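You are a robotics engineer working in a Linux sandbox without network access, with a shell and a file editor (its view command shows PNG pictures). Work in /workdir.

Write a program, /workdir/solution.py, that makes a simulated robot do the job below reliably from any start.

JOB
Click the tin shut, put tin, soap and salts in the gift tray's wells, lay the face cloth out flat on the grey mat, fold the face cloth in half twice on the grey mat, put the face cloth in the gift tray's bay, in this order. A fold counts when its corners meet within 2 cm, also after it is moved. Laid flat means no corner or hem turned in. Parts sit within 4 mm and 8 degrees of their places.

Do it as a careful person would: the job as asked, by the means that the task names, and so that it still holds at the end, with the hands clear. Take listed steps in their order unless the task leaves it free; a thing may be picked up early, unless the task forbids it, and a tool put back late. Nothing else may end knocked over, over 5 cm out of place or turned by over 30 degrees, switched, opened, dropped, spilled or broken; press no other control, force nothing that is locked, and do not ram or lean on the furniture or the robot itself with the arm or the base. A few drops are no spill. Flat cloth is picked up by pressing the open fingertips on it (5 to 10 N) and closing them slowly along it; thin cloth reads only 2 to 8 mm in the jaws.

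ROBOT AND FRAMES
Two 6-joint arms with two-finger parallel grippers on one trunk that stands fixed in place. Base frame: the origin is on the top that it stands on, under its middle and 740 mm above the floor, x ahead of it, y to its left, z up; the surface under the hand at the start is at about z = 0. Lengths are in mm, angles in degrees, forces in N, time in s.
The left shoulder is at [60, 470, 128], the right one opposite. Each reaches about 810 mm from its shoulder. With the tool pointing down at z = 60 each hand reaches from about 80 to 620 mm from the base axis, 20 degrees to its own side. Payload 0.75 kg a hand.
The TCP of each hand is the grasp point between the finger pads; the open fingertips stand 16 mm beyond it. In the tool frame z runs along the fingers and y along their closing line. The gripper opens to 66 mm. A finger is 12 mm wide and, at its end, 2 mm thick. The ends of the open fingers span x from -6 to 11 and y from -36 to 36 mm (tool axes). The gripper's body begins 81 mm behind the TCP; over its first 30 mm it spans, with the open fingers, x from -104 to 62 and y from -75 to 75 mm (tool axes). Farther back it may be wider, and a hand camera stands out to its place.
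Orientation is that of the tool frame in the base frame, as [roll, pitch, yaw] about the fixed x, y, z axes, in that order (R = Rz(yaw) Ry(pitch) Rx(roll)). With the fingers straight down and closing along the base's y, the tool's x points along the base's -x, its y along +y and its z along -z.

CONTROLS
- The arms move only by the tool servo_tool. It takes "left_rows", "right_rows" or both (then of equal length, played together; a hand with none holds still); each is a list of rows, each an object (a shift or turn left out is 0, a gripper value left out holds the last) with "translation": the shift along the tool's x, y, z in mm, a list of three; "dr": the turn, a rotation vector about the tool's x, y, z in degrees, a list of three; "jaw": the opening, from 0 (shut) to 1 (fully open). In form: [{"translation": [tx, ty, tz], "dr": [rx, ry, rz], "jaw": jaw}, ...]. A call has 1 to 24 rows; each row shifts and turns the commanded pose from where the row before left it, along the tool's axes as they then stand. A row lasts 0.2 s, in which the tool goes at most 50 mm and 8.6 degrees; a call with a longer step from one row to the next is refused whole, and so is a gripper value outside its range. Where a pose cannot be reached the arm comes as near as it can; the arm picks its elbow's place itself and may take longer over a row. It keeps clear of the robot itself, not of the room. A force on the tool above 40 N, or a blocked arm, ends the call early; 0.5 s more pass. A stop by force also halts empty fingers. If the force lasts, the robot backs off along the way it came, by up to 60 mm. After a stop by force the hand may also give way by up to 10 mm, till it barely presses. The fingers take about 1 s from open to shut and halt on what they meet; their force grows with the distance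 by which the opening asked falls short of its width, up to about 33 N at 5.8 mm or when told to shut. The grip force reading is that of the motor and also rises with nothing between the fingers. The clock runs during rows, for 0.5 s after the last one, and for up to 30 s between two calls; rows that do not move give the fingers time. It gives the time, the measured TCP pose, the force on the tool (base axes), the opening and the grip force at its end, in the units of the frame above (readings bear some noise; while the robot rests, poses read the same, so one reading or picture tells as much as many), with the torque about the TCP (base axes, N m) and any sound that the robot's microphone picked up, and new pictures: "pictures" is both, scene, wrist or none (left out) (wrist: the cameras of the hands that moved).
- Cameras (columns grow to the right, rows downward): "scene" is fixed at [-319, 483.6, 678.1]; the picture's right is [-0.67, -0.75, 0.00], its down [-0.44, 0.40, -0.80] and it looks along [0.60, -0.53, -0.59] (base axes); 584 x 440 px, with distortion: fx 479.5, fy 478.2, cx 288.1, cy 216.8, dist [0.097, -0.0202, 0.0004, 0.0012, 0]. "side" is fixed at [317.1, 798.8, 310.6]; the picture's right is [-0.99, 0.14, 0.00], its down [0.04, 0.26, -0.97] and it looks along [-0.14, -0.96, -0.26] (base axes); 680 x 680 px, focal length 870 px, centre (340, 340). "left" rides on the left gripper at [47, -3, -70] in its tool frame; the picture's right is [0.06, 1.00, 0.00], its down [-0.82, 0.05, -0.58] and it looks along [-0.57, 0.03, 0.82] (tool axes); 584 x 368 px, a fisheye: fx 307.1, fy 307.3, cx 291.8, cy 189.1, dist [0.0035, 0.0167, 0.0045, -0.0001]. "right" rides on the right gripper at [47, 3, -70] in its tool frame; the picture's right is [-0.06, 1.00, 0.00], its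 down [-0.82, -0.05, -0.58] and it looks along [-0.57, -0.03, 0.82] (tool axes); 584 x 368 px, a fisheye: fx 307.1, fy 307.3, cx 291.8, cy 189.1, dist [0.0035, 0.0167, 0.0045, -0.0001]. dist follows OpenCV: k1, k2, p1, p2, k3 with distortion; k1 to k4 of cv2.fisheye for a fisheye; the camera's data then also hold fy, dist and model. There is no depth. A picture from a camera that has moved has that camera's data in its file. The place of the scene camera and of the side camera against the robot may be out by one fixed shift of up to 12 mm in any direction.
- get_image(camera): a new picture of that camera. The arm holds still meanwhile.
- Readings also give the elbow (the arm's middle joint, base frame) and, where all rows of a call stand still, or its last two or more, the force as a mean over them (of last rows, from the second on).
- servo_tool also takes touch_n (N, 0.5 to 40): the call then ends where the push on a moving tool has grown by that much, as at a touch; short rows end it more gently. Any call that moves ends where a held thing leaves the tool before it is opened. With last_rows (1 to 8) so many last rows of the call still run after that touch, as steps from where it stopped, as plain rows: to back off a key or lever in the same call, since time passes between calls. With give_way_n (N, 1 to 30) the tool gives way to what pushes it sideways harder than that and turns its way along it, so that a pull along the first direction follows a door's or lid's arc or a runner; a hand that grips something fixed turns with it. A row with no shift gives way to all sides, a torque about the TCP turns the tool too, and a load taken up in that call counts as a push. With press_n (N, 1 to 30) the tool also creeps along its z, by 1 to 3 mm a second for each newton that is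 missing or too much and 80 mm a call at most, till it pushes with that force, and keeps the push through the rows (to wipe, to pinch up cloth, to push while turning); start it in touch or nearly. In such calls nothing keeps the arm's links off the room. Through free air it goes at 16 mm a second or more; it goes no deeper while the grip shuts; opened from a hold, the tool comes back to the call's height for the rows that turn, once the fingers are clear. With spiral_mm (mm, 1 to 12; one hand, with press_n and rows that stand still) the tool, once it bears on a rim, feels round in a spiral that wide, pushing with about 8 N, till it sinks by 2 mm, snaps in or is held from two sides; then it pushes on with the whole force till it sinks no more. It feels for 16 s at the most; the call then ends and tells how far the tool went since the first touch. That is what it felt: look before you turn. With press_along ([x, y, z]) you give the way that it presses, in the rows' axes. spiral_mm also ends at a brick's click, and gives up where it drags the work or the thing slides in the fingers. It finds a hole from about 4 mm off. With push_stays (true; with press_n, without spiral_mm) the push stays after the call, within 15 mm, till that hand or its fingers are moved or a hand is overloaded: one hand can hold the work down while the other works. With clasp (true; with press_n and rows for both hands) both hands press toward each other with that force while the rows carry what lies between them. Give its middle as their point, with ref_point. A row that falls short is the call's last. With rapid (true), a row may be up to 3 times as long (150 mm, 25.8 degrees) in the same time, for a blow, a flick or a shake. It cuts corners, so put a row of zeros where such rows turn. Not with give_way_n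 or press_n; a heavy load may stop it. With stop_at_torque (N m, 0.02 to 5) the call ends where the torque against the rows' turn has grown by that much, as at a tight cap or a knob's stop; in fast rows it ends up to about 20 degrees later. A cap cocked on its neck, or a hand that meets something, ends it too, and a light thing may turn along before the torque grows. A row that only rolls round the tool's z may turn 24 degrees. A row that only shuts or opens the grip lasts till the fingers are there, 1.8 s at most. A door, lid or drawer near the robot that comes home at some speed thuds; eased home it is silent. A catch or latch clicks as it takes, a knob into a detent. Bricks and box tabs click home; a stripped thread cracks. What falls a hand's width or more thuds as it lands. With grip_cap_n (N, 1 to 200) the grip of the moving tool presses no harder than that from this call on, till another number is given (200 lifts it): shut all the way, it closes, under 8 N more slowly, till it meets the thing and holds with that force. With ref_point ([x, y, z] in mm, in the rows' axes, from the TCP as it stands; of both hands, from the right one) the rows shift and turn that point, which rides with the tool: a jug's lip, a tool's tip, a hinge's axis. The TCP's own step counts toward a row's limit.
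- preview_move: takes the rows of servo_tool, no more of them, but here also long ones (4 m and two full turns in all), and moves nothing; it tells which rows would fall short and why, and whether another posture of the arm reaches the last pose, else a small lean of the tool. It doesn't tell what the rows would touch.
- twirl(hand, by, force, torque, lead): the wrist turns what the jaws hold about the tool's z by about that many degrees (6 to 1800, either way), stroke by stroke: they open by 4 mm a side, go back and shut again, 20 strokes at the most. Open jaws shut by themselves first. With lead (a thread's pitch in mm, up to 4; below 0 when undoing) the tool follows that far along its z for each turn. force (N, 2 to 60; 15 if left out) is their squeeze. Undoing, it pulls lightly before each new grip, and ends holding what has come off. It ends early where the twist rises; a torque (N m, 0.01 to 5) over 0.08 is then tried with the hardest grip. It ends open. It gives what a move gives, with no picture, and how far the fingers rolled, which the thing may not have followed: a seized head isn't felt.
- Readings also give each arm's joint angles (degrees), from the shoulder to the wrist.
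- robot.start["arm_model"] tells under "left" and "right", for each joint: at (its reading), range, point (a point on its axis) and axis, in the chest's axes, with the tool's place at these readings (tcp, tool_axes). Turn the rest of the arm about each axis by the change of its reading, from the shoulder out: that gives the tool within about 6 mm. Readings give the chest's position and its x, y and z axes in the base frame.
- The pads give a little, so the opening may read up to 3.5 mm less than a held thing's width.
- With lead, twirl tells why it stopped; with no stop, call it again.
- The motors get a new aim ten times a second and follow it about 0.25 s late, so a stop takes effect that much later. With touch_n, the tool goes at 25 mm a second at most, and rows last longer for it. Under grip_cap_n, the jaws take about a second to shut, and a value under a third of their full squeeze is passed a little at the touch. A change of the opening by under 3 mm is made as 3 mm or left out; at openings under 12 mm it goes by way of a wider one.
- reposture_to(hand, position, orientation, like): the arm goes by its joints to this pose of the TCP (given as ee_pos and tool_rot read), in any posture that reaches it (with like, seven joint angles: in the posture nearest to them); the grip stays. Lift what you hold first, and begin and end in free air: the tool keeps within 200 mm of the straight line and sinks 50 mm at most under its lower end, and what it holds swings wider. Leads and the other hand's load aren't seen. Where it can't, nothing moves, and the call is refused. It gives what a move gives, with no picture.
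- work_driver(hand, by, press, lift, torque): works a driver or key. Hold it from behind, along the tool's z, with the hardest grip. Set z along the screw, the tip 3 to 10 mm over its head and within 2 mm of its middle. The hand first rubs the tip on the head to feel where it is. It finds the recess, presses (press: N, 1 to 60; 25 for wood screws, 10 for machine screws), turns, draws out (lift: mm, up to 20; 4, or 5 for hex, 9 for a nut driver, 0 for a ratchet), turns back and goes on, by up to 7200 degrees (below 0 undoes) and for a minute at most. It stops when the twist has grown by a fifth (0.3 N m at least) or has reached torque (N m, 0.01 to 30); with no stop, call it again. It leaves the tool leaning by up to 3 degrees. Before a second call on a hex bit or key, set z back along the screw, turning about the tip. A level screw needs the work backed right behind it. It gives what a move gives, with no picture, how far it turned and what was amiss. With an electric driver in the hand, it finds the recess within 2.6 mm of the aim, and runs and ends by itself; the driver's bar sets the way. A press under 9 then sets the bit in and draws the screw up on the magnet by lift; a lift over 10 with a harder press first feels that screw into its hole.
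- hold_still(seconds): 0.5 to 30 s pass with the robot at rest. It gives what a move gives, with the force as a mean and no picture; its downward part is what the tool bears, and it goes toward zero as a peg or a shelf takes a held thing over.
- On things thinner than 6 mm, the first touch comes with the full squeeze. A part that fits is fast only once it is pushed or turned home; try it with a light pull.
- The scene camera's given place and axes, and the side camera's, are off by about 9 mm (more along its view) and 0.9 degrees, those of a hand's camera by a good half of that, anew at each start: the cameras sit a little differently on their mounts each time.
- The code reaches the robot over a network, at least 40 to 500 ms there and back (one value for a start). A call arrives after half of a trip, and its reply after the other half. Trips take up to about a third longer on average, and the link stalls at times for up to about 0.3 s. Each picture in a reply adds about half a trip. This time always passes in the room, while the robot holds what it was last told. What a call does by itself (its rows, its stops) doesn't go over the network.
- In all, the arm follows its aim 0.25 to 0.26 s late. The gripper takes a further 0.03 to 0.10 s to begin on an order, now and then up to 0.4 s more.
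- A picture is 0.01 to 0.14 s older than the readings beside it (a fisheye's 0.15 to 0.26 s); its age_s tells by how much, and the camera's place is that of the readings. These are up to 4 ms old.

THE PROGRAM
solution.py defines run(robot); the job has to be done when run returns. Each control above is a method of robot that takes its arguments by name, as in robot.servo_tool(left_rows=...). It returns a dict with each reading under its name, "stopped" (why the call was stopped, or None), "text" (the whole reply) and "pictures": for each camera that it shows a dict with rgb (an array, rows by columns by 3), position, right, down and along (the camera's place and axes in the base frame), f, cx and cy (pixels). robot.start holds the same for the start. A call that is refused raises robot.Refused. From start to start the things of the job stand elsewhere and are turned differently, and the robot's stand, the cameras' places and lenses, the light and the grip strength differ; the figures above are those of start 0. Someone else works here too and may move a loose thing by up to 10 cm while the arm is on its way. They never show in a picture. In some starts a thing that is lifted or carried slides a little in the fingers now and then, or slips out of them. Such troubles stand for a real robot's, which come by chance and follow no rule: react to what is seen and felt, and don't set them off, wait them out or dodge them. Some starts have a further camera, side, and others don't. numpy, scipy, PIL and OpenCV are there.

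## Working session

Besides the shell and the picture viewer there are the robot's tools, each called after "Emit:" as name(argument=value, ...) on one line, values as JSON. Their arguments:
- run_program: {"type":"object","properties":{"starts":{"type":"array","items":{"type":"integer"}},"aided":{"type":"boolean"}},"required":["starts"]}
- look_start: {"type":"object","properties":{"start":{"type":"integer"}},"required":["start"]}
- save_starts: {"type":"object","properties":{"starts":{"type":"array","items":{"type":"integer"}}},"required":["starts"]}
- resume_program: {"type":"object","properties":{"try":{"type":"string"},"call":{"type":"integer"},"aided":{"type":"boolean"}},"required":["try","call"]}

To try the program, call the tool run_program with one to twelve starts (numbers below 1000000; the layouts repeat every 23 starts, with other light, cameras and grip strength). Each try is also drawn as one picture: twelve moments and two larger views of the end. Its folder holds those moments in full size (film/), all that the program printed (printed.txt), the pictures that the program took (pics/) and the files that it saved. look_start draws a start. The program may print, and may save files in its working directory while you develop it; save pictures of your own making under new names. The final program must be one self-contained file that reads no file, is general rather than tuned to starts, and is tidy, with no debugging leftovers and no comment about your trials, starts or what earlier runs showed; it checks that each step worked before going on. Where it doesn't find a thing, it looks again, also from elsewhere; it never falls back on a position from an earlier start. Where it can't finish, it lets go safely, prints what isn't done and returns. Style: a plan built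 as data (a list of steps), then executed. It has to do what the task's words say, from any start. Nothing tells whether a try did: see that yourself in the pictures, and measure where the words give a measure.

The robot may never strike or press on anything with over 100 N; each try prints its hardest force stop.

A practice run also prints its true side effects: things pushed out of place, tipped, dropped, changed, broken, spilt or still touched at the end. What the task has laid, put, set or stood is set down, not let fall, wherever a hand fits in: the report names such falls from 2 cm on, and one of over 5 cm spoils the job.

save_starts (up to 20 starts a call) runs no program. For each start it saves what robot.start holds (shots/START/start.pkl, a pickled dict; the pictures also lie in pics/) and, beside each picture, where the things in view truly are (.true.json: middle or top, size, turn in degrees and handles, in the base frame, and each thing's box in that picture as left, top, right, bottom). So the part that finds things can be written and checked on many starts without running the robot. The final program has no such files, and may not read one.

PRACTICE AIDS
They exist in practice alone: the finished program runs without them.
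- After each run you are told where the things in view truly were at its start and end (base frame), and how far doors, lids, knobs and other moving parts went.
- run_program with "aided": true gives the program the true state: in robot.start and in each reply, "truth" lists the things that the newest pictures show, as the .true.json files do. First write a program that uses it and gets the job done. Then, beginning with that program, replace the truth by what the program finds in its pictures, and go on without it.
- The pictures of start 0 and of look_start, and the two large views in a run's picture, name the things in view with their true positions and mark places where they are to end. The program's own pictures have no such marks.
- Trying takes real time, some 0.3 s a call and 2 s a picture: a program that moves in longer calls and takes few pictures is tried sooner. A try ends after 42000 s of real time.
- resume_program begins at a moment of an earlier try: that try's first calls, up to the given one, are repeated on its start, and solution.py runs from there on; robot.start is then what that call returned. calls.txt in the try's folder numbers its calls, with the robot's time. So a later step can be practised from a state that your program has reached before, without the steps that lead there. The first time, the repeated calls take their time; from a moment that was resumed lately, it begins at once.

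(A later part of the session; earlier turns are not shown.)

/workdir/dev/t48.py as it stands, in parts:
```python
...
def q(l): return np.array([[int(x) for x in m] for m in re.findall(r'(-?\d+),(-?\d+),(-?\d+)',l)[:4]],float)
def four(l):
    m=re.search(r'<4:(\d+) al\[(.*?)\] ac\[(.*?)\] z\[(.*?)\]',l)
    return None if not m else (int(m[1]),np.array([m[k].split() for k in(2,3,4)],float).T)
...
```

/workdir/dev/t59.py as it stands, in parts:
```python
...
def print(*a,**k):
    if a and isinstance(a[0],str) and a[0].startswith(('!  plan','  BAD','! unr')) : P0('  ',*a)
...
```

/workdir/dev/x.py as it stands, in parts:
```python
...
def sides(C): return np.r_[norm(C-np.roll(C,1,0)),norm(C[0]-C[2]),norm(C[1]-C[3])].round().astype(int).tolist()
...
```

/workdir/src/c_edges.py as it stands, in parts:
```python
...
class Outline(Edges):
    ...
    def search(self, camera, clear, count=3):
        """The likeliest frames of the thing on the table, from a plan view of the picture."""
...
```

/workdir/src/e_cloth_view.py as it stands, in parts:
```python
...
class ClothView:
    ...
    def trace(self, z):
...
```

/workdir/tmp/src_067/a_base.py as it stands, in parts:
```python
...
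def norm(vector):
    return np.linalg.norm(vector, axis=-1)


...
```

```bash
cd /workdir; cat > dev/t74.py <<'E'
import sys,re,glob,numpy as np
exec(open('/workdir/dev/t48.py').read().split('import os')[0])
np.set_printoptions(precision=2)
rows=[]
for run in sys.argv[1:]:
  for d in sorted(glob.glob('/workdir/runs/%03d_*'%int(run)),key=lambda d:int(d.split('start')[1])):
    T=[l[1:].strip() for l in open(d+'/trace.txt') if l.startswith('!')]
    try: e=next(i for i,l in enumerate(T) if l.startswith('wiped'))
    except StopIteration: continue
    b=max(i for i in range(e) if T[i].startswith('plan')); S={l.split()[0]:l for l in T[b:e+1]}
    st=[l for l in T[:b] if l.startswith('strip')][-1]; sides=np.array(re.search(r'\[(.*?)\]',st)[1].split(),float)
    Q={k:q(S[k].split(']')[-1] if k in('plan','took','taut','apex','down') else S[k]) for k in ('plan','took','taut','apex','down','open','done','wiped')}
    P=Q['plan']; W=Q['wiped']; cs=[l for l in T[b:e] if l.startswith('corner')]
    print(run,d.split('start')[1],'sides',sides,'a,b',(P[0]-P[1])[1],(P[2]-P[3])[1],'t',W[:2,1].mean()-W[2:,1].mean(),'p',W[:2,0].mean()-W[2:,0].mean(),S['plan'].split(']')[0][5:],S['took'].split(')]')[0][5:],*[c[7:] for c in cs],S['apex'].split(']')[0][6:],S['down'].split(')]')[0][6:])
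    rows.append([int(run),int(d.split('start')[1]),*sides,(P[0]-P[1])[1],(P[2]-P[3])[1],W[:2,1].mean()-W[2:,1].mean(),W[:2,0].mean()-W[2:,0].mean()])
R=np.array(rows); x=R[:,5]-R[:,3]; y=(R[:,6]-R[:,7])/2
print('seen vs true',np.polyfit(y,x,1),np.corrcoef(x,y)[0,1],(x-np.polyval(np.polyfit(y,x,1),y)).std(),y.std())
for sel in (R[:,0]==65,R[:,0]==66,R[:,0]>=67):
  for n,v in (('seen',x),('true',y)):
    c=np.polyfit(v[sel],R[sel,8],1); print(n,sel.sum(),c,R[sel,8].std(),(R[sel,8]-np.polyval(c,v[sel])).std())
E
python3 dev/t74.py 65 66 67 68 | sed 's/array(//g'
```

```text
65 161 sides [284. 141. 284. 140.] a,b 7.0 12.0 t 4.5 p -3.0 34 [(0, 45, 4) [7.9] [[1., 4., 6.] [-4.4  0.3] [-9.9 -9.8] '49.4' [-0.,  1., -0.]
65 164 sides [284. 142. 282. 141.] a,b 7.0 11.0 t 3.5 p -4.0 10 [(0, 45, 12) [8.2] [[0., 2., 5.] [-1.7 -2.4] [-9.  -9.4] '48.6' [ 1., -0.,  0.]
65 165 sides [284. 145. 284. 141.] a,b 5.0 20.0 t -1.5 p -7.5 10 [(0, 45, 12) [10.3] [[-0.,  5.,  5.] [-1.6 -3.6] [ -9.7 -12.2] '48.8' [-0., -1.,  0.]
65 166 sides [286. 138. 292. 140.] a,b 9.0 8.0 t 22.5 p -7.0 50 [(0, 35, 16) [11.3] [[2., 2., 4.] [-5.  -0.6] [-13.5 -11.6] '46.7' [ 1., -0., -0.]
65 167 sides [284. 141. 294. 142.] a,b 16.0 15.0 t 6.0 p -9.5 50 [(0, 40, 0) [8.4] [[1., 4., 6.] [-2.2 -3.2] [-25.1 -18. ] '51.0' [0., 0., 0.]
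65 169 sides [284. 139. 280. 139.] a,b 4.0 5.0 t 13.5 p -4.5 44 [(0, 45, 12) [8.7] [[3., 3., 5.] [-2.4 -3. ] [ -7.9 -11.8] '50.5' [ 2., -1., -1.]
65 171 sides [284. 140. 283. 139.] a,b 9.0 13.0 t 3.0 p -3.5 44 [(0, 45, 16) [7.6] [[1., 1., 5.] [-3.7 -2.8] [-7.8 -5.2] '44.4' [0., 0., 0.]
65 174 sides [283. 141. 284. 140.] a,b 13.0 16.0 t 7.5 p 0.0 27 [(0, 45, 4) [7.3] [[2., 2., 5.] [-1.8 -2.9] [-4.1 -5.9] '44.4' [ 1.,  1., -2.]
65 175 sides [283. 138. 280. 139.] a,b 9.0 8.0 t 10.0 p 2.5 28 [(0, 45, 20) [8.9] [[ 3., -2.,  5.] [-2.2 -3.3] [-5.5 -7.4] '45.9' [ 2., -1., -0.]
65 178 sides [286. 143. 286. 139.] a,b 9.0 14.0 t 2.0 p -2.5 16 [(0, 45, 8) [9.0] [[-0.,  3.,  5.] [-3.2 -2.2] [-10.2 -11.7] '50.1' [ 1.,  1., -0.]
65 180 sides [283. 139. 281. 141.] a,b 11.0 10.0 t 8.0 p -1.5 10 [(0, 40, 12) [9.6] [[ 2., -3.,  4.] [ 0.1 -4.6] [-6.9 -9.4] '47.0' [ 0., -0.,  1.]
66 163 sides [282. 137. 278. 136.] a,b 6.0 4.0 t 25.5 p -8.0 10 [(0, 40, 16) [10.5] [[ 3., -2.,  5.] [-4.5 -3.2] [-2.5 -3.2] '40.6' [2., 0., 2.]
66 185 sides [287. 140. 287. 141.] a,b 7.0 6.0 t 13.0 p 10.0 50 [(0, 45, 16) [7.3] [[1., 4., 5.] [-1.9  5.3] [ -6.4 -10.9] '55.1' [-0., -0.,  1.]
66 189 sides [277. 140. 282. 137.] a,b 6.0 8.0 t 10.0 p 6.0 50 [(0, 35, 12) [7.0] [[0., 3., 4.] [-2.6  0.6] [ -7.  -10.3] '45.5' [ 2.,  0., -1.]
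66 190 sides [284. 140. 287. 141.] a,b 13.0 15.0 t 17.5 p 2.5 50 [(0, 45, 12) [9.2] [[1., 2., 6.] [-2.5 -2.3] [-16.4  -9.6] '48.0' [ 1., -0.,  1.]
66 191 sides [284. 142. 279. 138.] a,b 4.0 14.0 t 22.0 p -10.0 12 [(0, 45, 12) [8.6] [[2., 2., 4.] [-1.6 -2.3] [-6.3 -5.9] '48.1' [-1.,  1., -1.]
66 192 sides [285. 142. 281. 137.] a,b 5.0 11.0 t 11.5 p 3.0 36 [(0, 45, 12) [7.7] [[ 2., -1.,  4.] [-3.   1.6] [ 1.7 -9.7] '52.4' [ 1., -1., -0.]
66 194 sides [283. 140. 282. 136.] a,b 6.0 10.0 t 6.5 p 1.0 49 [(0, 45, 16) [7.8] [[-0.,  3.,  5.] [-5.1  5.3] [-1.5 -6.2] '51.1' [0., 0., 1.]
66 195 sides [284. 142. 277. 138.] a,b 0.0 13.0 t 9.0 p -3.5 19 [(0, 45, 4) [7.2] [[1., 5., 4.] [-1.2 -2.3] [ -5.4 -11.1] '51.4' [ 0., -0., -1.]
66 197 sides [283. 143. 280. 140.] a,b 7.0 14.0 t 9.5 p 0.5 17 [(0, 45, 4) [8.0] [[3., 1., 6.] [ 1.8 -3.1] [-2.8 -7.1] '46.5' [-2., -2., -0.]
66 200 sides [281. 140. 281. 135.] a,b -1.0 9.0 t 12.5 p -3.0 10 [(0, 40, 16) [9.4] [[-0.,  2.,  4.] [-2.1 -0.4] [3.1 1.7] '39.4' [-0., -1., -0.]
66 202 sides [285. 140. 283. 140.] a,b 11.0 9.0 t 8.0 p 5.5 10 [(0, 40, 16) [7.7] [[1., 2., 4.] [-3.6  4.5] [-0.4 -7.4] '53.3' [1., 2., 1.]
67 207 sides [286. 139. 285. 142.] a,b 11.0 10.0 t 8.5 p -1.0 36 [(0, 45, 4) [9.4] [[2., 4., 5.] [-3.1 -0.5] [-8.7 -9.8] '49.0' [ 0.,  1., -0.]
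67 208 sides [284. 141. 286. 137.] a,b 11.0 14.0 t -1.0 p -2.0 50 [(0, 45, 16) [8.1] [[-0.,  2.,  5.] [-0.4 -2. ] [-8.3 -7.2] '45.7' [ 2.,  1., -0.]
67 209 sides [286. 139. 280. 139.] a,b 7.0 6.0 t 10.0 p -7.0 12 [(0, 35, 4) [8.2] [[1., 2., 5.] [-4.6 -4.3] [-6.7 -9. ] '46.5' [ 1., -0., -1.]
67 210 sides [282. 140. 279. 141.] a,b 1.0 6.0 t 1.5 p 0.5 10 [(0, 45, 4) [7.8] [[1., 4., 5.] [2.1 2.6] [-0.8 -8.6] '50.6' [ 0., -0., -0.]
67 211 sides [283. 144. 279. 137.] a,b -1.0 17.0 t -4.0 p 3.0 10 [(0, 45, 8) [10.1] [[1., 6., 6.] [ 1.6 -4. ] [-0.8 -9. ] '45.8' [ 0., -0., -1.]
67 212 sides [285. 139. 286. 141.] a,b 9.0 5.0 t 1.0 p -5.5 50 [(0, 35, 8) [10.6] [[2., 4., 5.] [-0.6 -1.2] [-15.2 -13.1] '49.7' [-0., -1.,  0.]
67 213 sides [285. 138. 286. 143.] a,b 8.0 6.0 t 6.0 p 2.0 50 [(0, 45, 16) [8.3] [[-0.,  2.,  5.] [-0.6 -4.1] [ -1.8 -10.3] '47.5' [0., 1., 1.]
67 214 sides [287. 142. 283. 141.] a,b 9.0 15.0 t 0.0 p -4.5 16 [(0, 45, 12) [7.1] [[2., 2., 5.] [-3.3 -1.1] [-7.3 -6.2] '47.8' [ 1., -0., -0.]
67 216 sides [285. 143. 281. 138.] a,b 6.0 16.0 t -5.0 p -6.0 10 [(0, 45, 12) [8.2] [[1., 2., 6.] [-2.  -2.9] [-6.2 -7.2] '47.1' [1., 0., 1.]
67 217 sides [282. 138. 282. 140.] a,b 7.0 7.0 t -1.5 p -5.5 44 [(0, 45, 16) [9.3] [[0., 3., 5.] [-2.  -3.8] [ -8.8 -10.2] '47.9' [-1., -2.,  0.]
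67 219 sides [283. 139. 283. 138.] a,b 11.0 13.0 t 6.5 p 1.5 10 [(0, 45, 12) [7.5] [[2., 3., 4.] [-7.2 -3.3] [-2.3 -1.2] '37.4' [ 1., -2.,  1.]
68 218 sides [285. 145. 279. 139.] a,b 1.0 16.0 t -3.5 p -3.0 24 [(0, 45, 4) [7.7] [[2., 4., 6.] [ 4.2 -0.1] [-6.2 -7.9] '50.7' [ 0., -1.,  1.]
68 230 sides [286. 142. 283. 140.] a,b 8.0 12.0 t -2.0 p -5.0 38 [(0, 45, 4) [8.1] [[1., 3., 6.] [-1.6 -0.6] [-10.7 -11.4] '52.1' [ 1., -1.,  1.]
68 231 sides [283. 139. 287. 142.] a,b 17.0 8.0 t 6.0 p -3.0 50 [(0, 45, 16) [7.5] [[2., 1., 5.] [-0.6 -2. ] [-12.2  -4.8] '42.6' [1., 0., 1.]
68 232 sides [283. 140. 283. 140.] a,b 8.0 8.0 t 9.5 p -1.5 15 [(0, 35, 4) [8.0] [[ 3., -2.,  6.] [-2.9 -2. ] [ -3.5 -13.5] '50.7' [-0., -0.,  2.]
68 233 sides [283. 142. 283. 137.] a,b 7.0 14.0 t -0.5 p -2.0 10 [(0, 45, 12) [8.3] [[2., 3., 6.] [-4.8 -1.5] [-6.  -7.8] '47.4' [1., 1., 1.]
68 234 sides [282. 147. 285. 136.] a,b 4.0 21.0 t -2.5 p 4.0 10 [(0, 45, 12) [11.1] [[0., 6., 4.] [-3.6  3.3] [-5.3 -8.7] '51.2' [ 1., -1.,  0.]
68 235 sides [282. 138. 289. 143.] a,b 11.0 6.0 t 6.5 p -6.5 50 [(0, 35, 12) [8.1] [[3., 3., 5.] [-5.2 -0. ] [-17.  -15.2] '52.6' [ 2., -1.,  2.]
68 236 sides [286. 141. 297. 142.] a,b 14.0 17.0 t 2.5 p -7.5 50 [(0, 35, -4) [7.9] [[-0.,  3.,  6.] [-4.2 -0.3] [-38.  -19.9] '56.6' [-1., -0., -0.]
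68 238 sides [281. 139. 270. 139.] a,b 4.0 8.0 t 2.0 p 10.0 23 [(0, 45, 12) [7.7] [[0., 3., 5.] [-0.7  1.7] [-2.8  5.7] '42.9' [-0., -0.,  0.]
68 243 sides [284. 141. 284. 139.] a,b 10.0 15.0 t 5.5 p -3.0 22 [(0, 45, 4) [7.0] [[1., 2., 5.] [-2.9 -4.1] [-6.1 -5.1] '41.2' [ 1., -0.,  1.]
68 244 sides [284. 140. 288. 143.] a,b 11.0 15.0 t 10.0 p -4.0 40 [(0, 40, 8) [6.5] [[3., 2., 5.] [-2.6 -3.5] [-8.5 -4.2] '39.8' [ 1., -2., -1.]
68 248 sides [286. 139. 285. 143.] a,b 15.0 11.0 t 4.0 p 0.0 10 [(0, 40, 16) [8.6] [[ 3., -1.,  4.] [0.8 8.2] [-7.8 -9.5] '55.3' [ 2., -0.,  1.]
seen vs true [0.96 0.64] 0.8455062427637512 1.7777479742117264 2.918523218646338
seen 11 [2.33 8.45] 6.216812714774228 4.188781415704252
true 11 [ 1.91 10.04] 6.216812714774228 4.5089783363533495
seen 11 [ 0.61 14.69] 5.753547234978085 5.5939573589873985
true 11 [ 0.35 13.97] 5.753547234978085 5.6870859453142675
seen 23 [0.77 3.09] 4.624255930542028 3.4281620186239468
true 23 [0.9 4.1] 4.624255930542028 3.504441002176317
```

```bash
cd /workdir; cat > dev/t75.py <<'E'
import sys,re,glob,numpy as np
exec(open('/workdir/dev/t48.py').read().split('import os')[0])
np.set_printoptions(precision=2)
num=lambda s:[float(x) for x in re.findall(r'-?\d+\.?\d*',s)]
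def rows(runs):
  out=[]
  for run in runs:
   for d in sorted(glob.glob('/workdir/runs/%03d_*'%int(run)),key=lambda d:int(d.split('start')[1])):
    T=[l[1:].strip() for l in open(d+'/trace.txt') if l.startswith('!')]
    try: e=next(i for i,l in enumerate(T) if l.startswith('wiped'))
    except StopIteration: continue
    b=max(i for i in range(e) if T[i].startswith('plan')); S={l.split()[0]:l for l in T[b:e+1]}
    st=[l for l in T[:b] if l.startswith('strip')][-1]; sides=num(st)[:4]
    Q={k:q(S[k].split(']')[-1] if k in('plan','took','taut','apex','down') else S[k]) for k in ('plan','took','taut','apex','down','open','done','wiped')}
    P=Q['plan']; W=Q['wiped']; cs=[num(l) for l in T[b:e] if l.startswith('corner')]
    if len(cs[1])<2: continue
    pl=num(S['plan'].split(']')[0]); tk=num(S['took'].split(')]')[0]); dn=num(S['down'].split(')]')[0]); ta=num(S['taut'].split(')]')[0])
    X=dict(dw=sides[3]-sides[1],w=(sides[3]+sides[1])/2,wr=sides[3],far=sides[0],near=sides[2],draw=pl[0],lean=pl[2],etilt=pl[3],gap=tk[0],tkx=tk[1],tky=tk[2],tkz=tk[3],
           c1x=cs[0][0],c1y=cs[0][1],c2x=cs[1][0],c2y=cs[1][1],flap=num(S['apex'].split(']')[0])[0],dnx=dn[0],dny=dn[1],dnz=dn[2],tx=ta[0],ty=ta[1])
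    Y=dict(t=W[:2,1].mean()-W[2:,1].mean(),p=W[:2,0].mean()-W[2:,0].mean(),a_al=(W[0]-W[1])[0],a_ac=(W[0]-W[1])[1],b_al=(W[2]-W[3])[0],b_ac=(W[2]-W[3])[1],
           loss=(W[0]-W[1])[0]+(P[0]-P[1])[0],dac=(W[0]-W[1])[1]-(P[0]-P[1])[1],c1al=W[1,0]-W[2:,0].mean(),c0al=W[0,0]-W[2:,0].mean())
    out.append((int(run),int(d.split('start')[1]),X,Y))
  return out
def select(X,y,G,names,most=4):
    def cv(c):
        A=np.c_[G,X[:,c]]; H=A@np.linalg.pinv(A); r=(y-H@y)/(1-np.diag(H)); return np.sqrt((r**2).mean())
    c=[]; s='%.1f'%cv(c)
    for _ in range(most):
        k=min((k for k in range(X.shape[1]) if k not in c),key=lambda k:cv(c+[k]))
        if cv(c+[k])>cv(c)*0.97: break
        c.append(k); s+=' +%s %.1f'%(names[k],cv(c))
    co=np.linalg.lstsq(np.c_[G,X[:,c]-X[:,c].mean(0)],y,rcond=None)[0]
    return s,co
if __name__=='__main__':
    R=rows(sys.argv[1:]); names=list(R[0][2]); X=np.array([[r[2][n] for n in names] for r in R]); run=np.array([min(r[0],67) if r[0]<69 else r[0] for r in R])
    G=(run[:,None]==np.unique(run)).astype(float); print(len(R),dict(zip(names,X.mean(0).round(1).tolist())))
    for k in R[0][3]: print(k,*select(X,np.array([r[3][k] for r in R]),G,names))
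E
python3 dev/t75.py 65 66 67 68; python3 dev/t75.py 65 67 68;  python3 dev/t75.py 67 68
```

```text
45 {'dw': -1.1, 'w': 140.1, 'wr': 139.6, 'far': 283.8, 'near': 283.3, 'draw': 28.4, 'lean': 42.7, 'etilt': 10.3, 'gap': 8.4, 'tkx': 1.4, 'tky': 2.3, 'tkz': 5.0, 'c1x': -2.2, 'c1y': -1.1, 'c2x': -7.7, 'c2y': -8.6, 'flap': 47.9, 'dnx': 0.6, 'dny': -0.2, 'dnz': 0.2, 'tx': 196.8, 'ty': -298.3}
t 5.8 +dw 4.9 +tkx 4.5 +wr 4.2 [ 7.24 13.09  2.6   1.36  1.98 -1.46]
p 4.7 +c1y 4.4 +c2x 4.1 [-2.06 -1.62 -1.82  0.67  0.27]
a_al 5.4 +w 5.1 +tx 4.8 [-14.42 -10.67 -13.74   1.75  -0.3 ]
a_ac 5.8 +c2x 5.1 +tky 4.8 [ 3.74  3.28  3.77 -0.5  -0.98]
b_al 2.8 +near 2.4 +tky 2.2 +lean 2.1 +tx 2.0 [ 5.89  6.8   6.76  0.39 -0.56  0.25 -0.1 ]
b_ac 4.1 +dw 3.1 +w 2.5 +flap 2.4 [10.06  9.93  9.7  -0.74  1.83 -0.22]
loss 4.5 +flap 4.2 +tkx 4.0 [-23.71 -22.44 -23.24   0.39  -1.21]
dac 4.8 +lean 4.6 [-3.49 -3.97 -4.61 -0.47]
c1al 4.7 +c2x 4.0 [3.63 6.06 4.65 0.39]
c0al 6.1 +c1y 5.6 +lean 5.4 [-8.95 -8.18 -8.27  0.95  0.47]
34 {'dw': -0.6, 'w': 140.3, 'wr': 140.0, 'far': 284.1, 'near': 283.9, 'draw': 28.3, 'lean': 42.6, 'etilt': 9.6, 'gap': 8.5, 'tkx': 1.4, 'tky': 2.4, 'tkz': 5.1, 'c1x': -2.1, 'c1y': -1.6, 'c2x': -8.8, 'c2y': -9.0, 'flap': 47.8, 'dnx': 0.6, 'dny': -0.2, 'dnz': 0.2, 'tx': 194.4, 'ty': -300.4}
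t 5.6 +dw 4.5 +tkx 4.2 +c1x 3.8 [ 6.86  2.74  0.7   1.68 -0.71]
p 4.1 +c2y 3.2 +flap 3.0 +far 2.8 [-2.76 -2.44  0.78  0.47 -0.85]
a_al 5.2 +w 4.8 [-12.87 -12.76   1.93]
a_ac 6.0 +c2x 4.6 +tky 4.1 +dnz 3.8 [ 2.58  5.03 -0.62 -1.58 -2.89]
b_al 3.0 +near 2.6 +tky 2.4 +c2y 2.2 [ 6.83  6.91  0.53 -0.49  0.27]
b_ac 4.3 +dw 2.8 +wr 2.5 [10.21  9.86 -1.4   1.16]
loss 4.1 +c1x 4.0 [-23.49 -23.46   0.54]
dac 4.5 +flap 3.9 +dnz 3.2 +tky 2.9 +c1y 2.8 [-5.91 -3.43  0.89 -3.41 -0.69 -0.33]
c1al 4.9 +c2y 3.9 +gap 3.7 [3.19 4.17 0.78 1.31]
c0al 4.7 +lean 4.2 +far 4.0 +dny 3.9 [-10.59  -8.15   0.44  -1.25   1.49]
23 {'dw': -0.7, 'w': 140.3, 'wr': 140.0, 'far': 284.0, 'near': 283.6, 'draw': 27.8, 'lean': 42.4, 'etilt': 9.2, 'gap': 8.3, 'tkx': 1.4, 'tky': 2.7, 'tkz': 5.2, 'c1x': -1.9, 'c1y': -1.1, 'c2x': -8.3, 'c2y': -8.4, 'flap': 47.7, 'dnx': 0.6, 'dny': -0.3, 'dnz': 0.4, 'tx': 195.0, 'ty': -299.2}
t 4.8 +dw 3.7 +c1x 3.3 [ 2.59  0.73 -0.65]
p 4.3 +c2y 3.7 +gap 3.4 +flap 3.2 +far 3.0 [-2.    0.78  1.1   0.37 -0.68]
a_al 4.1 +c2x 3.9 +lean 3.2 +dnz 2.9 +flap 2.7 [-12.78  -0.34   0.71   1.32   0.3 ]
a_ac 6.1 +c2x 4.3 +tky 3.4 +dnz 3.0 +flap 2.8 [ 3.74 -0.47 -2.15 -2.77  0.32]
b_al 3.0 +near 2.6 +etilt 1.9 +gap 1.7 [ 6.78  0.41  0.29 -0.83]
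b_ac 4.6 +dw 2.7 +near 2.6 +c2y 2.5 +wr 2.3 [ 9.87 -1.52  0.36  0.33  1.21]
loss 3.7 +flap 3.4 +lean 2.6 +w 2.4 [-23.35   0.73   0.59  -1.18]
dac 4.5 +flap 3.7 +dnz 3.1 +gap 2.7 [-4.48  0.84 -2.99 -1.38]
c1al 4.9 +near 4.1 +tkz 3.8 +far 3.6 [ 4.39 -0.54 -2.24 -0.8 ]
c0al 4.5 +lean 4.0 +c1y 3.5 [-8.39  0.59  0.69]
```

```bash
cd /workdir; cat > dev/t76.py <<'E'
import sys,re,glob,numpy as np
exec(open('/workdir/dev/t48.py').read().split('import os')[0])
from scipy.optimize import minimize
B=np.array([[1,-1,0,0],[0,0,1,-1],[.5,.5,-.5,-.5],[.25]*4]); Bi=np.linalg.inv(B)
M=[];D=[]
for run in [int(a) for a in sys.argv[1:]] or (65,66,67,68):
  for d in sorted(glob.glob('/workdir/runs/%03d_*'%int(run))):
    T=[l[1:].strip() for l in open(d+'/trace.txt') if l.startswith('!')]; g=lambda t:[l for l in T if l.startswith(t)]
    if not g('wiped') or not four(g('wiped')[0]): continue
    m,Q=four(g('wiped')[0]); a=(B@Q[:,:2])[:3]
    if m>45: continue
    if g('free') and (float(g('laid')[0].split()[1])>9.8 or run>68): D.append((B@four(g('free')[0])[1][:,:2])[:3]-a)
    if run!=66: M.append((min(run,67) if run<69 else run,a))
D=np.array(D); R=np.array([r for r,_ in M]); M=np.array([a for _,a in M])
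print('pack',len(D),D.mean(0).ravel(),D.std(0).ravel())
for r in np.unique(R): print(r,(R==r).sum(),M[R==r].mean(0).ravel(),M[R==r].std(0).ravel())
Mc=np.concatenate([M[R==r]-M[R==r].mean(0) for r in np.unique(R)]); base=M[R==R.max()].mean(0)
print(np.corrcoef(Mc.reshape(-1,6).T).round(2))
rng=np.random.default_rng(0); n=20000
def gen(X,sc=1): return rng.multivariate_normal(np.zeros(6),np.cov(X.reshape(-1,6).T),n).reshape(-1,3,2)*sc
def dist(S):
    P=np.einsum('ij,njk->nik',Bi[:,:3],S); return np.linalg.norm(P[:,:,None]-P[:,None],axis=-1)
def spread(S,edge=False):
    d=dist(S); return d[:,[0,1,2,3],[1,2,3,0]].max(1) if edge else d.max((1,2))
def study(name,A,Dn,dm,show=False):
    def S(x): s,o,p,t=x; return A+base+np.array([[s,.75*s+o],[s,.75*s-o],[p,t]])
    soft=lambda v:1/(1+np.exp((v-20)/.5))
    f=lambda x:-(soft(spread(S(x)))*soft(spread(S(x)+dm+Dn))).mean()
    r=minimize(f,np.zeros(4),method='Powell',options=dict(xtol=.2,ftol=1e-3)); s=S(r.x)
    print('%-14s now %.2f best %.2f mat %.2f bay %.2f edge %.2f'%(name,-f(np.zeros(4)),-r.fun,(spread(s)<=20).mean(),(spread(s+dm+Dn)<=20).mean(),((spread(s,1)<=20)&(spread(s+dm+Dn,1)<=20)).mean()),'s,o,p,t',r.x,s.mean(0).ravel())
    if show:
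        for nm,z in(('mat',s),('bay',s+dm+Dn)): print('   ',nm,{'%d%d'%(i,j):round(float((dist(z)[:,i,j]>20).mean()),3) for i in range(4) for j in range(i+1,4)})
A=gen(Mc); Dn=gen(D); dm=D.mean(0); print('mat sd',A.std(0).ravel())
sc=lambda **k:np.array([[k.get('a',1),k.get('b',1)],[k.get('c',1),k.get('d',1)],[k.get('p',1),k.get('t',1)]])
study('as is',A,Dn,dm,1)
study('t .7',A*sc(t=.7),Dn,dm,1); study('t .7 p .75',A*sc(t=.7,p=.75),Dn,dm); 
for k in 'abcd': study('t .7 %s .5'%k,A*sc(t=.7,**{k:.5}),Dn,dm)
study('t.7 splits .6',A*sc(t=.7,a=.6,b=.6,c=.6,d=.6),Dn,dm)
study('t.7 pack half',A*sc(t=.7),Dn*.5,dm*.5); study('t.7 pack none',A*sc(t=.7),Dn*0,dm*0)
E
python3 dev/t76.py
```

```text
pack 20 [ 1.4  1.5  3.5 -1.1  3.2 -1.2] [2.3 3.9 2.  2.7 2.5 3.6]
65 11 [-12.6   5.5   7.    9.9  -3.7   7.2] [6.3 5.1 2.8 3.2 3.3 6.3]
67 23 [-12.7   3.7   7.    9.8  -2.    2.6] [4.  6.  2.9 4.5 4.1 4.7]
[[ 1.   0.2  0.5  0.4 -0.  -0.5]
 [ 0.2  1.   0.4 -0.2 -0.5  0.4]
 [ 0.5  0.4  1.   0.2 -0.2  0.2]
 [ 0.4 -0.2  0.2  1.   0.1 -0.5]
 [-0.  -0.5 -0.2  0.1  1.  -0. ]
 [-0.5  0.4  0.2 -0.5 -0.   1. ]]
mat sd [4.9 5.8 2.9 4.2 3.9 5.3]
as is          now 0.53 best 0.57 mat 0.76 bay 0.63 edge 0.68 s,o,p,t [-0.8  2.   0.2 -1.2] [-13.5   5.1   6.2   7.2  -1.9   1.4]
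    mat {'01': 0.169, '02': 0.118, '03': 0.051, '12': 0.014, '13': 0.016, '23': 0.006}
    bay {'01': 0.189, '02': 0.14, '03': 0.078, '12': 0.03, '13': 0.093, '23': 0.04}
t .7           now 0.57 best 0.60 mat 0.79 bay 0.66 edge 0.71 s,o,p,t [-0.6  1.9  0.1 -1.6] [-13.3   5.2   6.4   7.5  -2.    1. ]
    mat {'01': 0.159, '02': 0.085, '03': 0.024, '12': 0.006, '13': 0.009, '23': 0.008}
    bay {'01': 0.181, '02': 0.111, '03': 0.057, '12': 0.016, '13': 0.082, '23': 0.048}
t .7 p .75     now 0.60 best 0.63 mat 0.81 bay 0.69 edge 0.71 s,o,p,t [-0.5  1.8  0.  -1.6] [-13.3   5.1   6.5   7.6  -2.    1. ]
t .7 a .5      now 0.64 best 0.68 mat 0.89 bay 0.73 edge 0.82 s,o,p,t [-1.   1.4  0.2 -1.9] [-13.8   4.3   6.    7.7  -1.9   0.7]
t .7 b .5      now 0.61 best 0.66 mat 0.83 bay 0.71 edge 0.77 s,o,p,t [-0.7  2.2  0.2 -2. ] [-13.4   5.4   6.3   7.2  -1.8   0.6]
t .7 c .5      now 0.58 best 0.61 mat 0.81 bay 0.67 edge 0.72 s,o,p,t [-0.3  1.8 -0.  -1.6] [-13.    5.3   6.7   7.9  -2.1   1. ]
t .7 d .5      now 0.61 best 0.63 mat 0.82 bay 0.68 edge 0.74 s,o,p,t [-0.3  1.4  0.1 -1.8] [-13.    5.    6.7   8.2  -2.    0.8]
t.7 splits .6  now 0.72 best 0.76 mat 0.94 bay 0.80 edge 0.89 s,o,p,t [-0.3  1.8  0.1 -2.3] [-13.    5.3   6.7   7.8  -1.9   0.3]
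t.7 pack half  now 0.70 best 0.73 mat 0.82 bay 0.78 edge 0.80 s,o,p,t [ 0.3  1.7  1.2 -2.1] [-12.4   5.7   7.3   8.3  -0.8   0.5]
t.7 pack none  now 0.74 best 0.78 mat 0.83 bay 0.83 edge 0.85 s,o,p,t [ 0.8  1.7  2.1 -2.3] [-11.9   6.    7.8   8.8   0.    0.3]
```

```bash
cd /workdir; cat > dev/t77.py <<'E'
import sys,re,glob,numpy as np
exec(open('/workdir/dev/t48.py').read().split('import os')[0])
print('start grip | gaps | al change: took | free || ac change free | took move')
for run in sys.argv[1:]:
  for d in sorted(glob.glob('/workdir/runs/%03d_*'%int(run)),key=lambda d:int(d.split('start')[1])):
    T=[l[1:].strip() for l in open(d+'/trace.txt') if l.startswith('!')]; g=lambda t:[l for l in T if l.startswith(t)]
    try:
        i=next(i for i,l in enumerate(T) if l.startswith('stack')); S={l.split()[0]:l for l in T[i:i+6][::-1]}
        st=S['stack']; Q=q(st.split(']')[-1]); Q[:,:2]-=Q[:,:2].mean(0); tk=four(S['took'])[1]; fr=four(S['free'])[1]
    except Exception as e: print(d,e); continue
    gp=np.array(st.split(']')[0][7:].split(),float); path=[np.array(x.split(),float) for x in re.findall(r'\[(.*?)\]',S['hang'].split('>')[-1])]
    print(d.split('start')[1],f(gp[[0,1,3,4,5]]),'|%4s %4s|'%(S['took'].split()[1],S['laid'].split()[1]),f(tk[:,0]-Q[:,0]),'|',f(fr[:,0]-Q[:,0]),'||',f(fr[:,1]-Q[:,1]),'|',S['took'].split('[')[1].split(']')[0],'|',f(path[-1][[0,1,3,4,5]]))
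E
python3 dev/t77.py 65 66 67 68
```

```text
start grip | gaps | al change: took | free || ac change free | took move
161 162 -114 -90  13  -4 | 9.2  8.6|   4   0  -2  -2 |   6   2  -0  -8 ||  -7  -6   1  12 |  3. -6. 10. | 292 265 -121   9 -10
/workdir/runs/065_start163 
164 164 -100 -89  13  -4 | 9.6  8.6|   5   2  -1  -6 |   2   1   0  -4 ||  -2  -2  -1   5 |  9. -1. 10. | 188 243 -95  13  -5
165 157 -104 -90  13  -3 |12.8 11.2|  -1   0   0   0 |   2   2  -1  -3 ||  -0  -2   2   2 |  8. -3.  8. | 117 244 -88  13  -3
166 159 -43 -88  13   0 |10.4  8.6|   5  -3   0  -1 |   4   0   0  -4 ||  -3  -4  -3  11 |  7. -2. 14. | 279 263 -75  11   1
167 148 -103 -87  13  -4 |11.5 10.5|   4  -4   1  -1 |   1  -1   1  -2 ||   2  -4  -1   2 | 13. -4.  9. | 181 264 -80  14  -2
169 162 -96 -92  13  -1 | 9.4  8.5|   6  -3  -1  -2 |   4  -0  -1  -2 ||  -6  -6  -2  14 |  9. -4. 10. | 233 198 -48  10   9
171 165 -87 -93  13  -1 | 9.9  8.7|   4  -2  -1  -2 |   3   1   1  -5 ||  -5  -4  -6  14 |  8. -5. 10. | 231 210 -97  13  -2
174 170 -113 -91  13  -4 | 9.4  8.4|   4  -1  -2  -0 |   3  -0  -0  -2 ||  -2  -6  -2  10 |  8. -3. 11. | 221 177 -50  13   5
175 177 -81 -95  13  -1 |11.6  9.9|   0  -2   2  -1 |  -1   0   0   0 ||  -6  -2   2   4 | 10. -2. 13. | 329 324 -123  11  -7
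178 165 -115 -92  13  -4 |10.1  8.8|   1  -2   0  -1 |   6   3   1 -10 ||  -6  -6   2  10 |  8. -6. 10. | 311 268 -133   7 -12
180 173 -75 -92  13  -1 |11.9  9.3|   4  -0  -0  -3 |   3   2  -0  -4 ||  -4  -2  -0   6 | 10. -1. 10. | 129 269 -67  12   5
/workdir/runs/066_start163 'free'
185 165 -82 -91  13  -2 | 9.5  8.4|   0  -0   2  -2 |   0  -0   0  -2 ||  -2   0  -4   6 |  6. -3. 11. | 254 180 -89   8  -4
189 163 -38 -91  13  -1 | 9.4  8.4|   1   1   1  -3 |   2   3   0  -5 ||  -5  -2  -4  11 | 10. -0. 13. | 281 262 -74  11   1
190 157 -101 -88  13  -0 |11.8  9.7|   1   0   0  -3 |   3   0  -1  -3 ||  -1 -10  -2  12 | 11. -2.  9. | 183 264 -80  13   2
191 163 -100 -90  13   0 |10.2  8.6|  10  -1  -4  -2 |   9  -0   2 -10 || -10  -6   6   9 |  9. -6. 14. | 210 265 -84  13   1
192 166 -92 -91  13  -1 |11.2  9.1|   1   1   0  -2 |   5   4   1 -10 ||  -1  -7  -1   8 |  9. -1. 10. | 237 198 -47  10   8
194 167 -86 -93  13  -1 |12.0 11.2|   2   2   0  -4 |   1   1   1  -2 ||  -0   1   2  -1 | 11. -0. 10. | 230 210 -97  13  -2
195 163 -120 -91  13  -8 |13.7 11.2|   5   0   1  -8 |   3   0   1  -5 ||   0  -2   1   0 |  9. -1.  9. | 237 190 -129   5 -14
197 175 -111 -91  13  -5 | 8.8  8.1|   3   1   0  -4 |   7   3  -2  -9 ||   6  -2  -8   6 |  6.  0. 10. | 220 178 -49  13   5
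/workdir/runs/066_start199 
200 170 -51 -91  13  -1 |10.4  8.3|   4  -0  -0  -2 |   1  -1   1  -0 ||  -8  -8  -2  17 |  8. -1. 11. | 194 277 -99  13  -3
202 170 -58 -95  13  -2 |13.0 11.0|   1   0   0   0 |   3   1   0  -3 ||  -4   1  -0   4 | 12. -7. 11. | 314 231 -86  11  -2
207 164 -112 -90  13  -4 |12.8 10.3|   2   0  -1  -2 |   1   1   0  -2 ||   0  -2  -2   3 |  8. -5. 10. | 288 282 -121   9 -10
208 165 -91 -88  13   0 |10.1  8.6|   2   2  -1  -2 |   9   2  -1 -10 ||   5  -2   0  -4 |  7. -3.  9. | 246 188 -91   5  -6
209 167 -63 -93  13  -0 |11.7  9.2|  10  -5  -2  -4 |   5   1   2  -8 ||  -6  -4  -2  11 | 17. -4. 11. | 242 242 -58  11   7
210 166 -106 -92  13  -5 | 9.6  8.7|   6  -5   1  -2 |   6   2   1  -7 ||  -8  -4  -3  15 | 10. -0. 11. | 178 257 -94  13  -5
211 164 -95 -92  13  -1 |10.7  8.1|   3   0   0  -3 |   3   1   0  -4 ||  -7  -8  -2  17 |  5. -4.  8. | 102 258 -84  13   1
212 153 -54 -88  13   0 |10.6  7.8|   3  -3  -0  -0 |   4   2  -1  -3 ||  -7  -3   4   6 |  9. -2. 13. | 366 293 -165   3 -13
213 177 -100 -98  13  -2 |12.3 11.3|   4   2  -3  -4 |   6   2  -3  -6 ||   8  -1  -4  -2 |  9. -8.  8. | 169 273 -81  13   2
214 163 -99 -91  13   0 |11.5 10.8|   2   0   2  -3 |   2   0   0  -3 ||   0  -3   0   2 |  7. -2.  9. | 197 277 -85  13   1
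216 161 -99 -90  13   0 |12.5 10.9|   7  -1   1  -6 |   6   1  -0  -5 ||   5  -1  -1  -4 |  7. -3.  9. | 155 253 -46   9   9
217 156 -94 -90  13  -0 |15.9 14.4|   2   2  -2  -1 |   3   4  -0  -6 ||  -0  -0   2  -0 | 10. -3.  9. | 220 223 -98  13  -2
/workdir/runs/067_start218 
219 173 -76 -99  13  -2 |11.2  9.5|   5   1   0  -4 |   4   2  -2  -5 ||  -3  -5  -1  10 |  4. -2. 10. | 128 237 -75  13   3
218 170 -118 -94  12  -8 |11.2  8.8|  -0   2   1  -1 |   3   3   2  -7 ||  -4  -6  -3  12 |  5. -5.  9. | 239 186 -130   5 -14
230 159 -118 -91  13  -8 |12.1 10.8|   5  -1  -2  -3 |   0   1   4  -5 ||  -1   0   1  -1 |  10. -12.   9. | 291 264 -123   7 -13
231 163 -87 -90  13  -0 |12.9 11.7|   5  -0  -2  -2 |   1   1  -0  -2 ||  -2  -2  -0   4 | 12. -4.  8. | 263 175 -91  13  -0
232 170 -66 -93  13  -1 |12.6  9.9|   3  -1   2  -3 |   5  -1  -1  -4 ||   8  -2  -3  -3 |  8. -6. 10. | 257 237 -57  11   7
233 171 -96 -92  13  -1 |14.6  8.5|   3  -1   0  -2 |   3   1   0  -5 ||  -6  -5  -3  13 |  7. -3.  8. | 192 241 -95  13  -1
234 168 -89 -93  13  -1 |16.5 11.3|   2  -1   2  -2 |   2   1   1  -4 ||  -6  -3   1   7 |  6. -5.  6. | 120 245 -86  13   1
235 160 -51 -88  13   0 |12.1 11.0|   4   1  -4  -1 |   5   2  -1  -5 ||   3  -1  -2   0 | 14. -6. 11. | 282 262 -74  13   3
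236 132 -101 -82  13  -2 |11.9 10.3|   8   2   2 -14 |   0   0   2  -2 ||  -0  -1   1   1 |   6. -12.   8. | 181 262 -83  13  -2
238 168 -68 -92  13  -1 |10.5  9.9|   4  -0  -0  -4 |   0  -0   0  -0 ||   0   0  -3   3 | 12. -5. 10. | 294 245 -136   9 -10
243 172 -109 -89  13  -4 | 9.8  8.4|   6   2  -6  -2 |   8   2  -2  -8 ||  -8  -4   0  11 |  6. -5. 10. | 224 180 -50  13   5
244 170 -77 -89  13  -1 |12.7  8.6|  10  -2  -7  -3 |   9   0  -1 -10 ||   7  -5  -4   3 | 11. -4. 11. | 334 325 -121  11  -7
248 166 -64 -90  13  -1 |11.6 10.4|   4  -2   2  -2 |   4  -0   1  -4 ||   2  -4  -0   2 |  9. -5. 12. | 318 229 -86  13   0
```

```bash
cd /workdir; cat dev/t30.py; cat dev/t36.py; ls runs/068_start244/pics | head -20; ls runs/068_start244/pics | wc -l
```

```text
exec(open('/workdir/dev/lib.py').read())
# wrist pictures (apex, down) of fold 1
ims=[];labs=[]
for rs in sys.argv[1].split(','):
    run,s=rs.split(':'); d='/workdir/runs/%03d_start%s'%(int(run),s); L=load(d); n=0; marks=[]
    for l in open(d+'/trace.txt'):
        if l.startswith('#'): n=int(l.split()[0][1:])
        if l.startswith('!'): marks.append((l[1:].split()[0],n))
    for cam in sys.argv[3].split(','):
      for tag in sys.argv[2].split(','):
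        name,_,k=tag.partition(':'); n=[n for t,n in marks if t==name][int(k or 0)]
        i=next(i for i in range(n,-1,-1) if cam in (L[i]['out'].get('pictures') or {})); im=bgr(L[i]['out']['pictures'][cam]['rgb'])
        g=(im/255.)**0.8*255; ims.append(g[20:368,92:492].astype(np.uint8)); labs.append('%s #%d %s %s'%(rs,i,tag,cam[0]))
montage(ims,'/workdir/tmp/m1.png',int(sys.argv[4]),float(sys.argv[5]),labs)
exec(open('/workdir/dev/lib.py').read())
# fixed-camera crops round the cloth at '!' tags: run:start,... tags cols scale [half]
ims=[];labs=[]; half=int(sys.argv[5]) if len(sys.argv)>5 else 110
for rs in sys.argv[1].split(','):
    run,s=rs.split(':'); d='/workdir/runs/%03d_start%s'%(int(run),s); L=load(d); n=0; marks=[]
    for l in open(d+'/trace.txt'):
        if l.startswith('#'): n=int(l.split()[0][1:])
        if l.startswith('!'): marks.append((l[1:].split()[0],n))
    for tag in sys.argv[2].split(','):
        name,_,k=tag.partition(':')
        try: n=[n for t,n in marks if t==name][int(k or 0)]
        except IndexError: ims.append(np.zeros((300,400,3),np.uint8)); labs.append(rs+' -'); continue
        i=next(i for i in range(n,-1,-1) if L[i]['name']=='get_image'); o=L[i]['out']; pic=list(o['pictures'].values())[0]; c=Camera(pic)
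        t=truth(o,'face cloth'); p=np.array(t['centre'],float) if t else np.array([200,-100,10.]); x,y=c.pixels(p); r=half*c.focal[0]/norm(p-c.place[:3,3])
        M=np.array([[200/r,0,200-x*200/r],[0,200/r,150-y*200/r]]); ims.append(cv2.warpAffine(bgr(c.rgb),M,(400,300),flags=cv2.INTER_CUBIC)); labs.append('%s #%d %s'%(rs,i,tag))
montage(ims,'/workdir/tmp/m1.png',int(sys.argv[3]),float(sys.argv[4]),labs)
000_left.json
000_left.png
000_right.json
000_right.png
000_scene.json
000_scene.png
000_side.json
000_side.png
002_left.json
002_left.png
004_left.json
004_left.png
005_left.json
005_left.png
007_left.json
007_left.png
008_left.json
008_left.png
010_right.json
010_right.png
298
```

```bash
cd /workdir; python3 dev/t30.py 68:244,68:243,67:212,68:232,67:216,68:230 took:-2,apex:-1,done:-1,wiped:-1 right 4 1.0 2>&1 | tail -3
```

```text
(no output)
```

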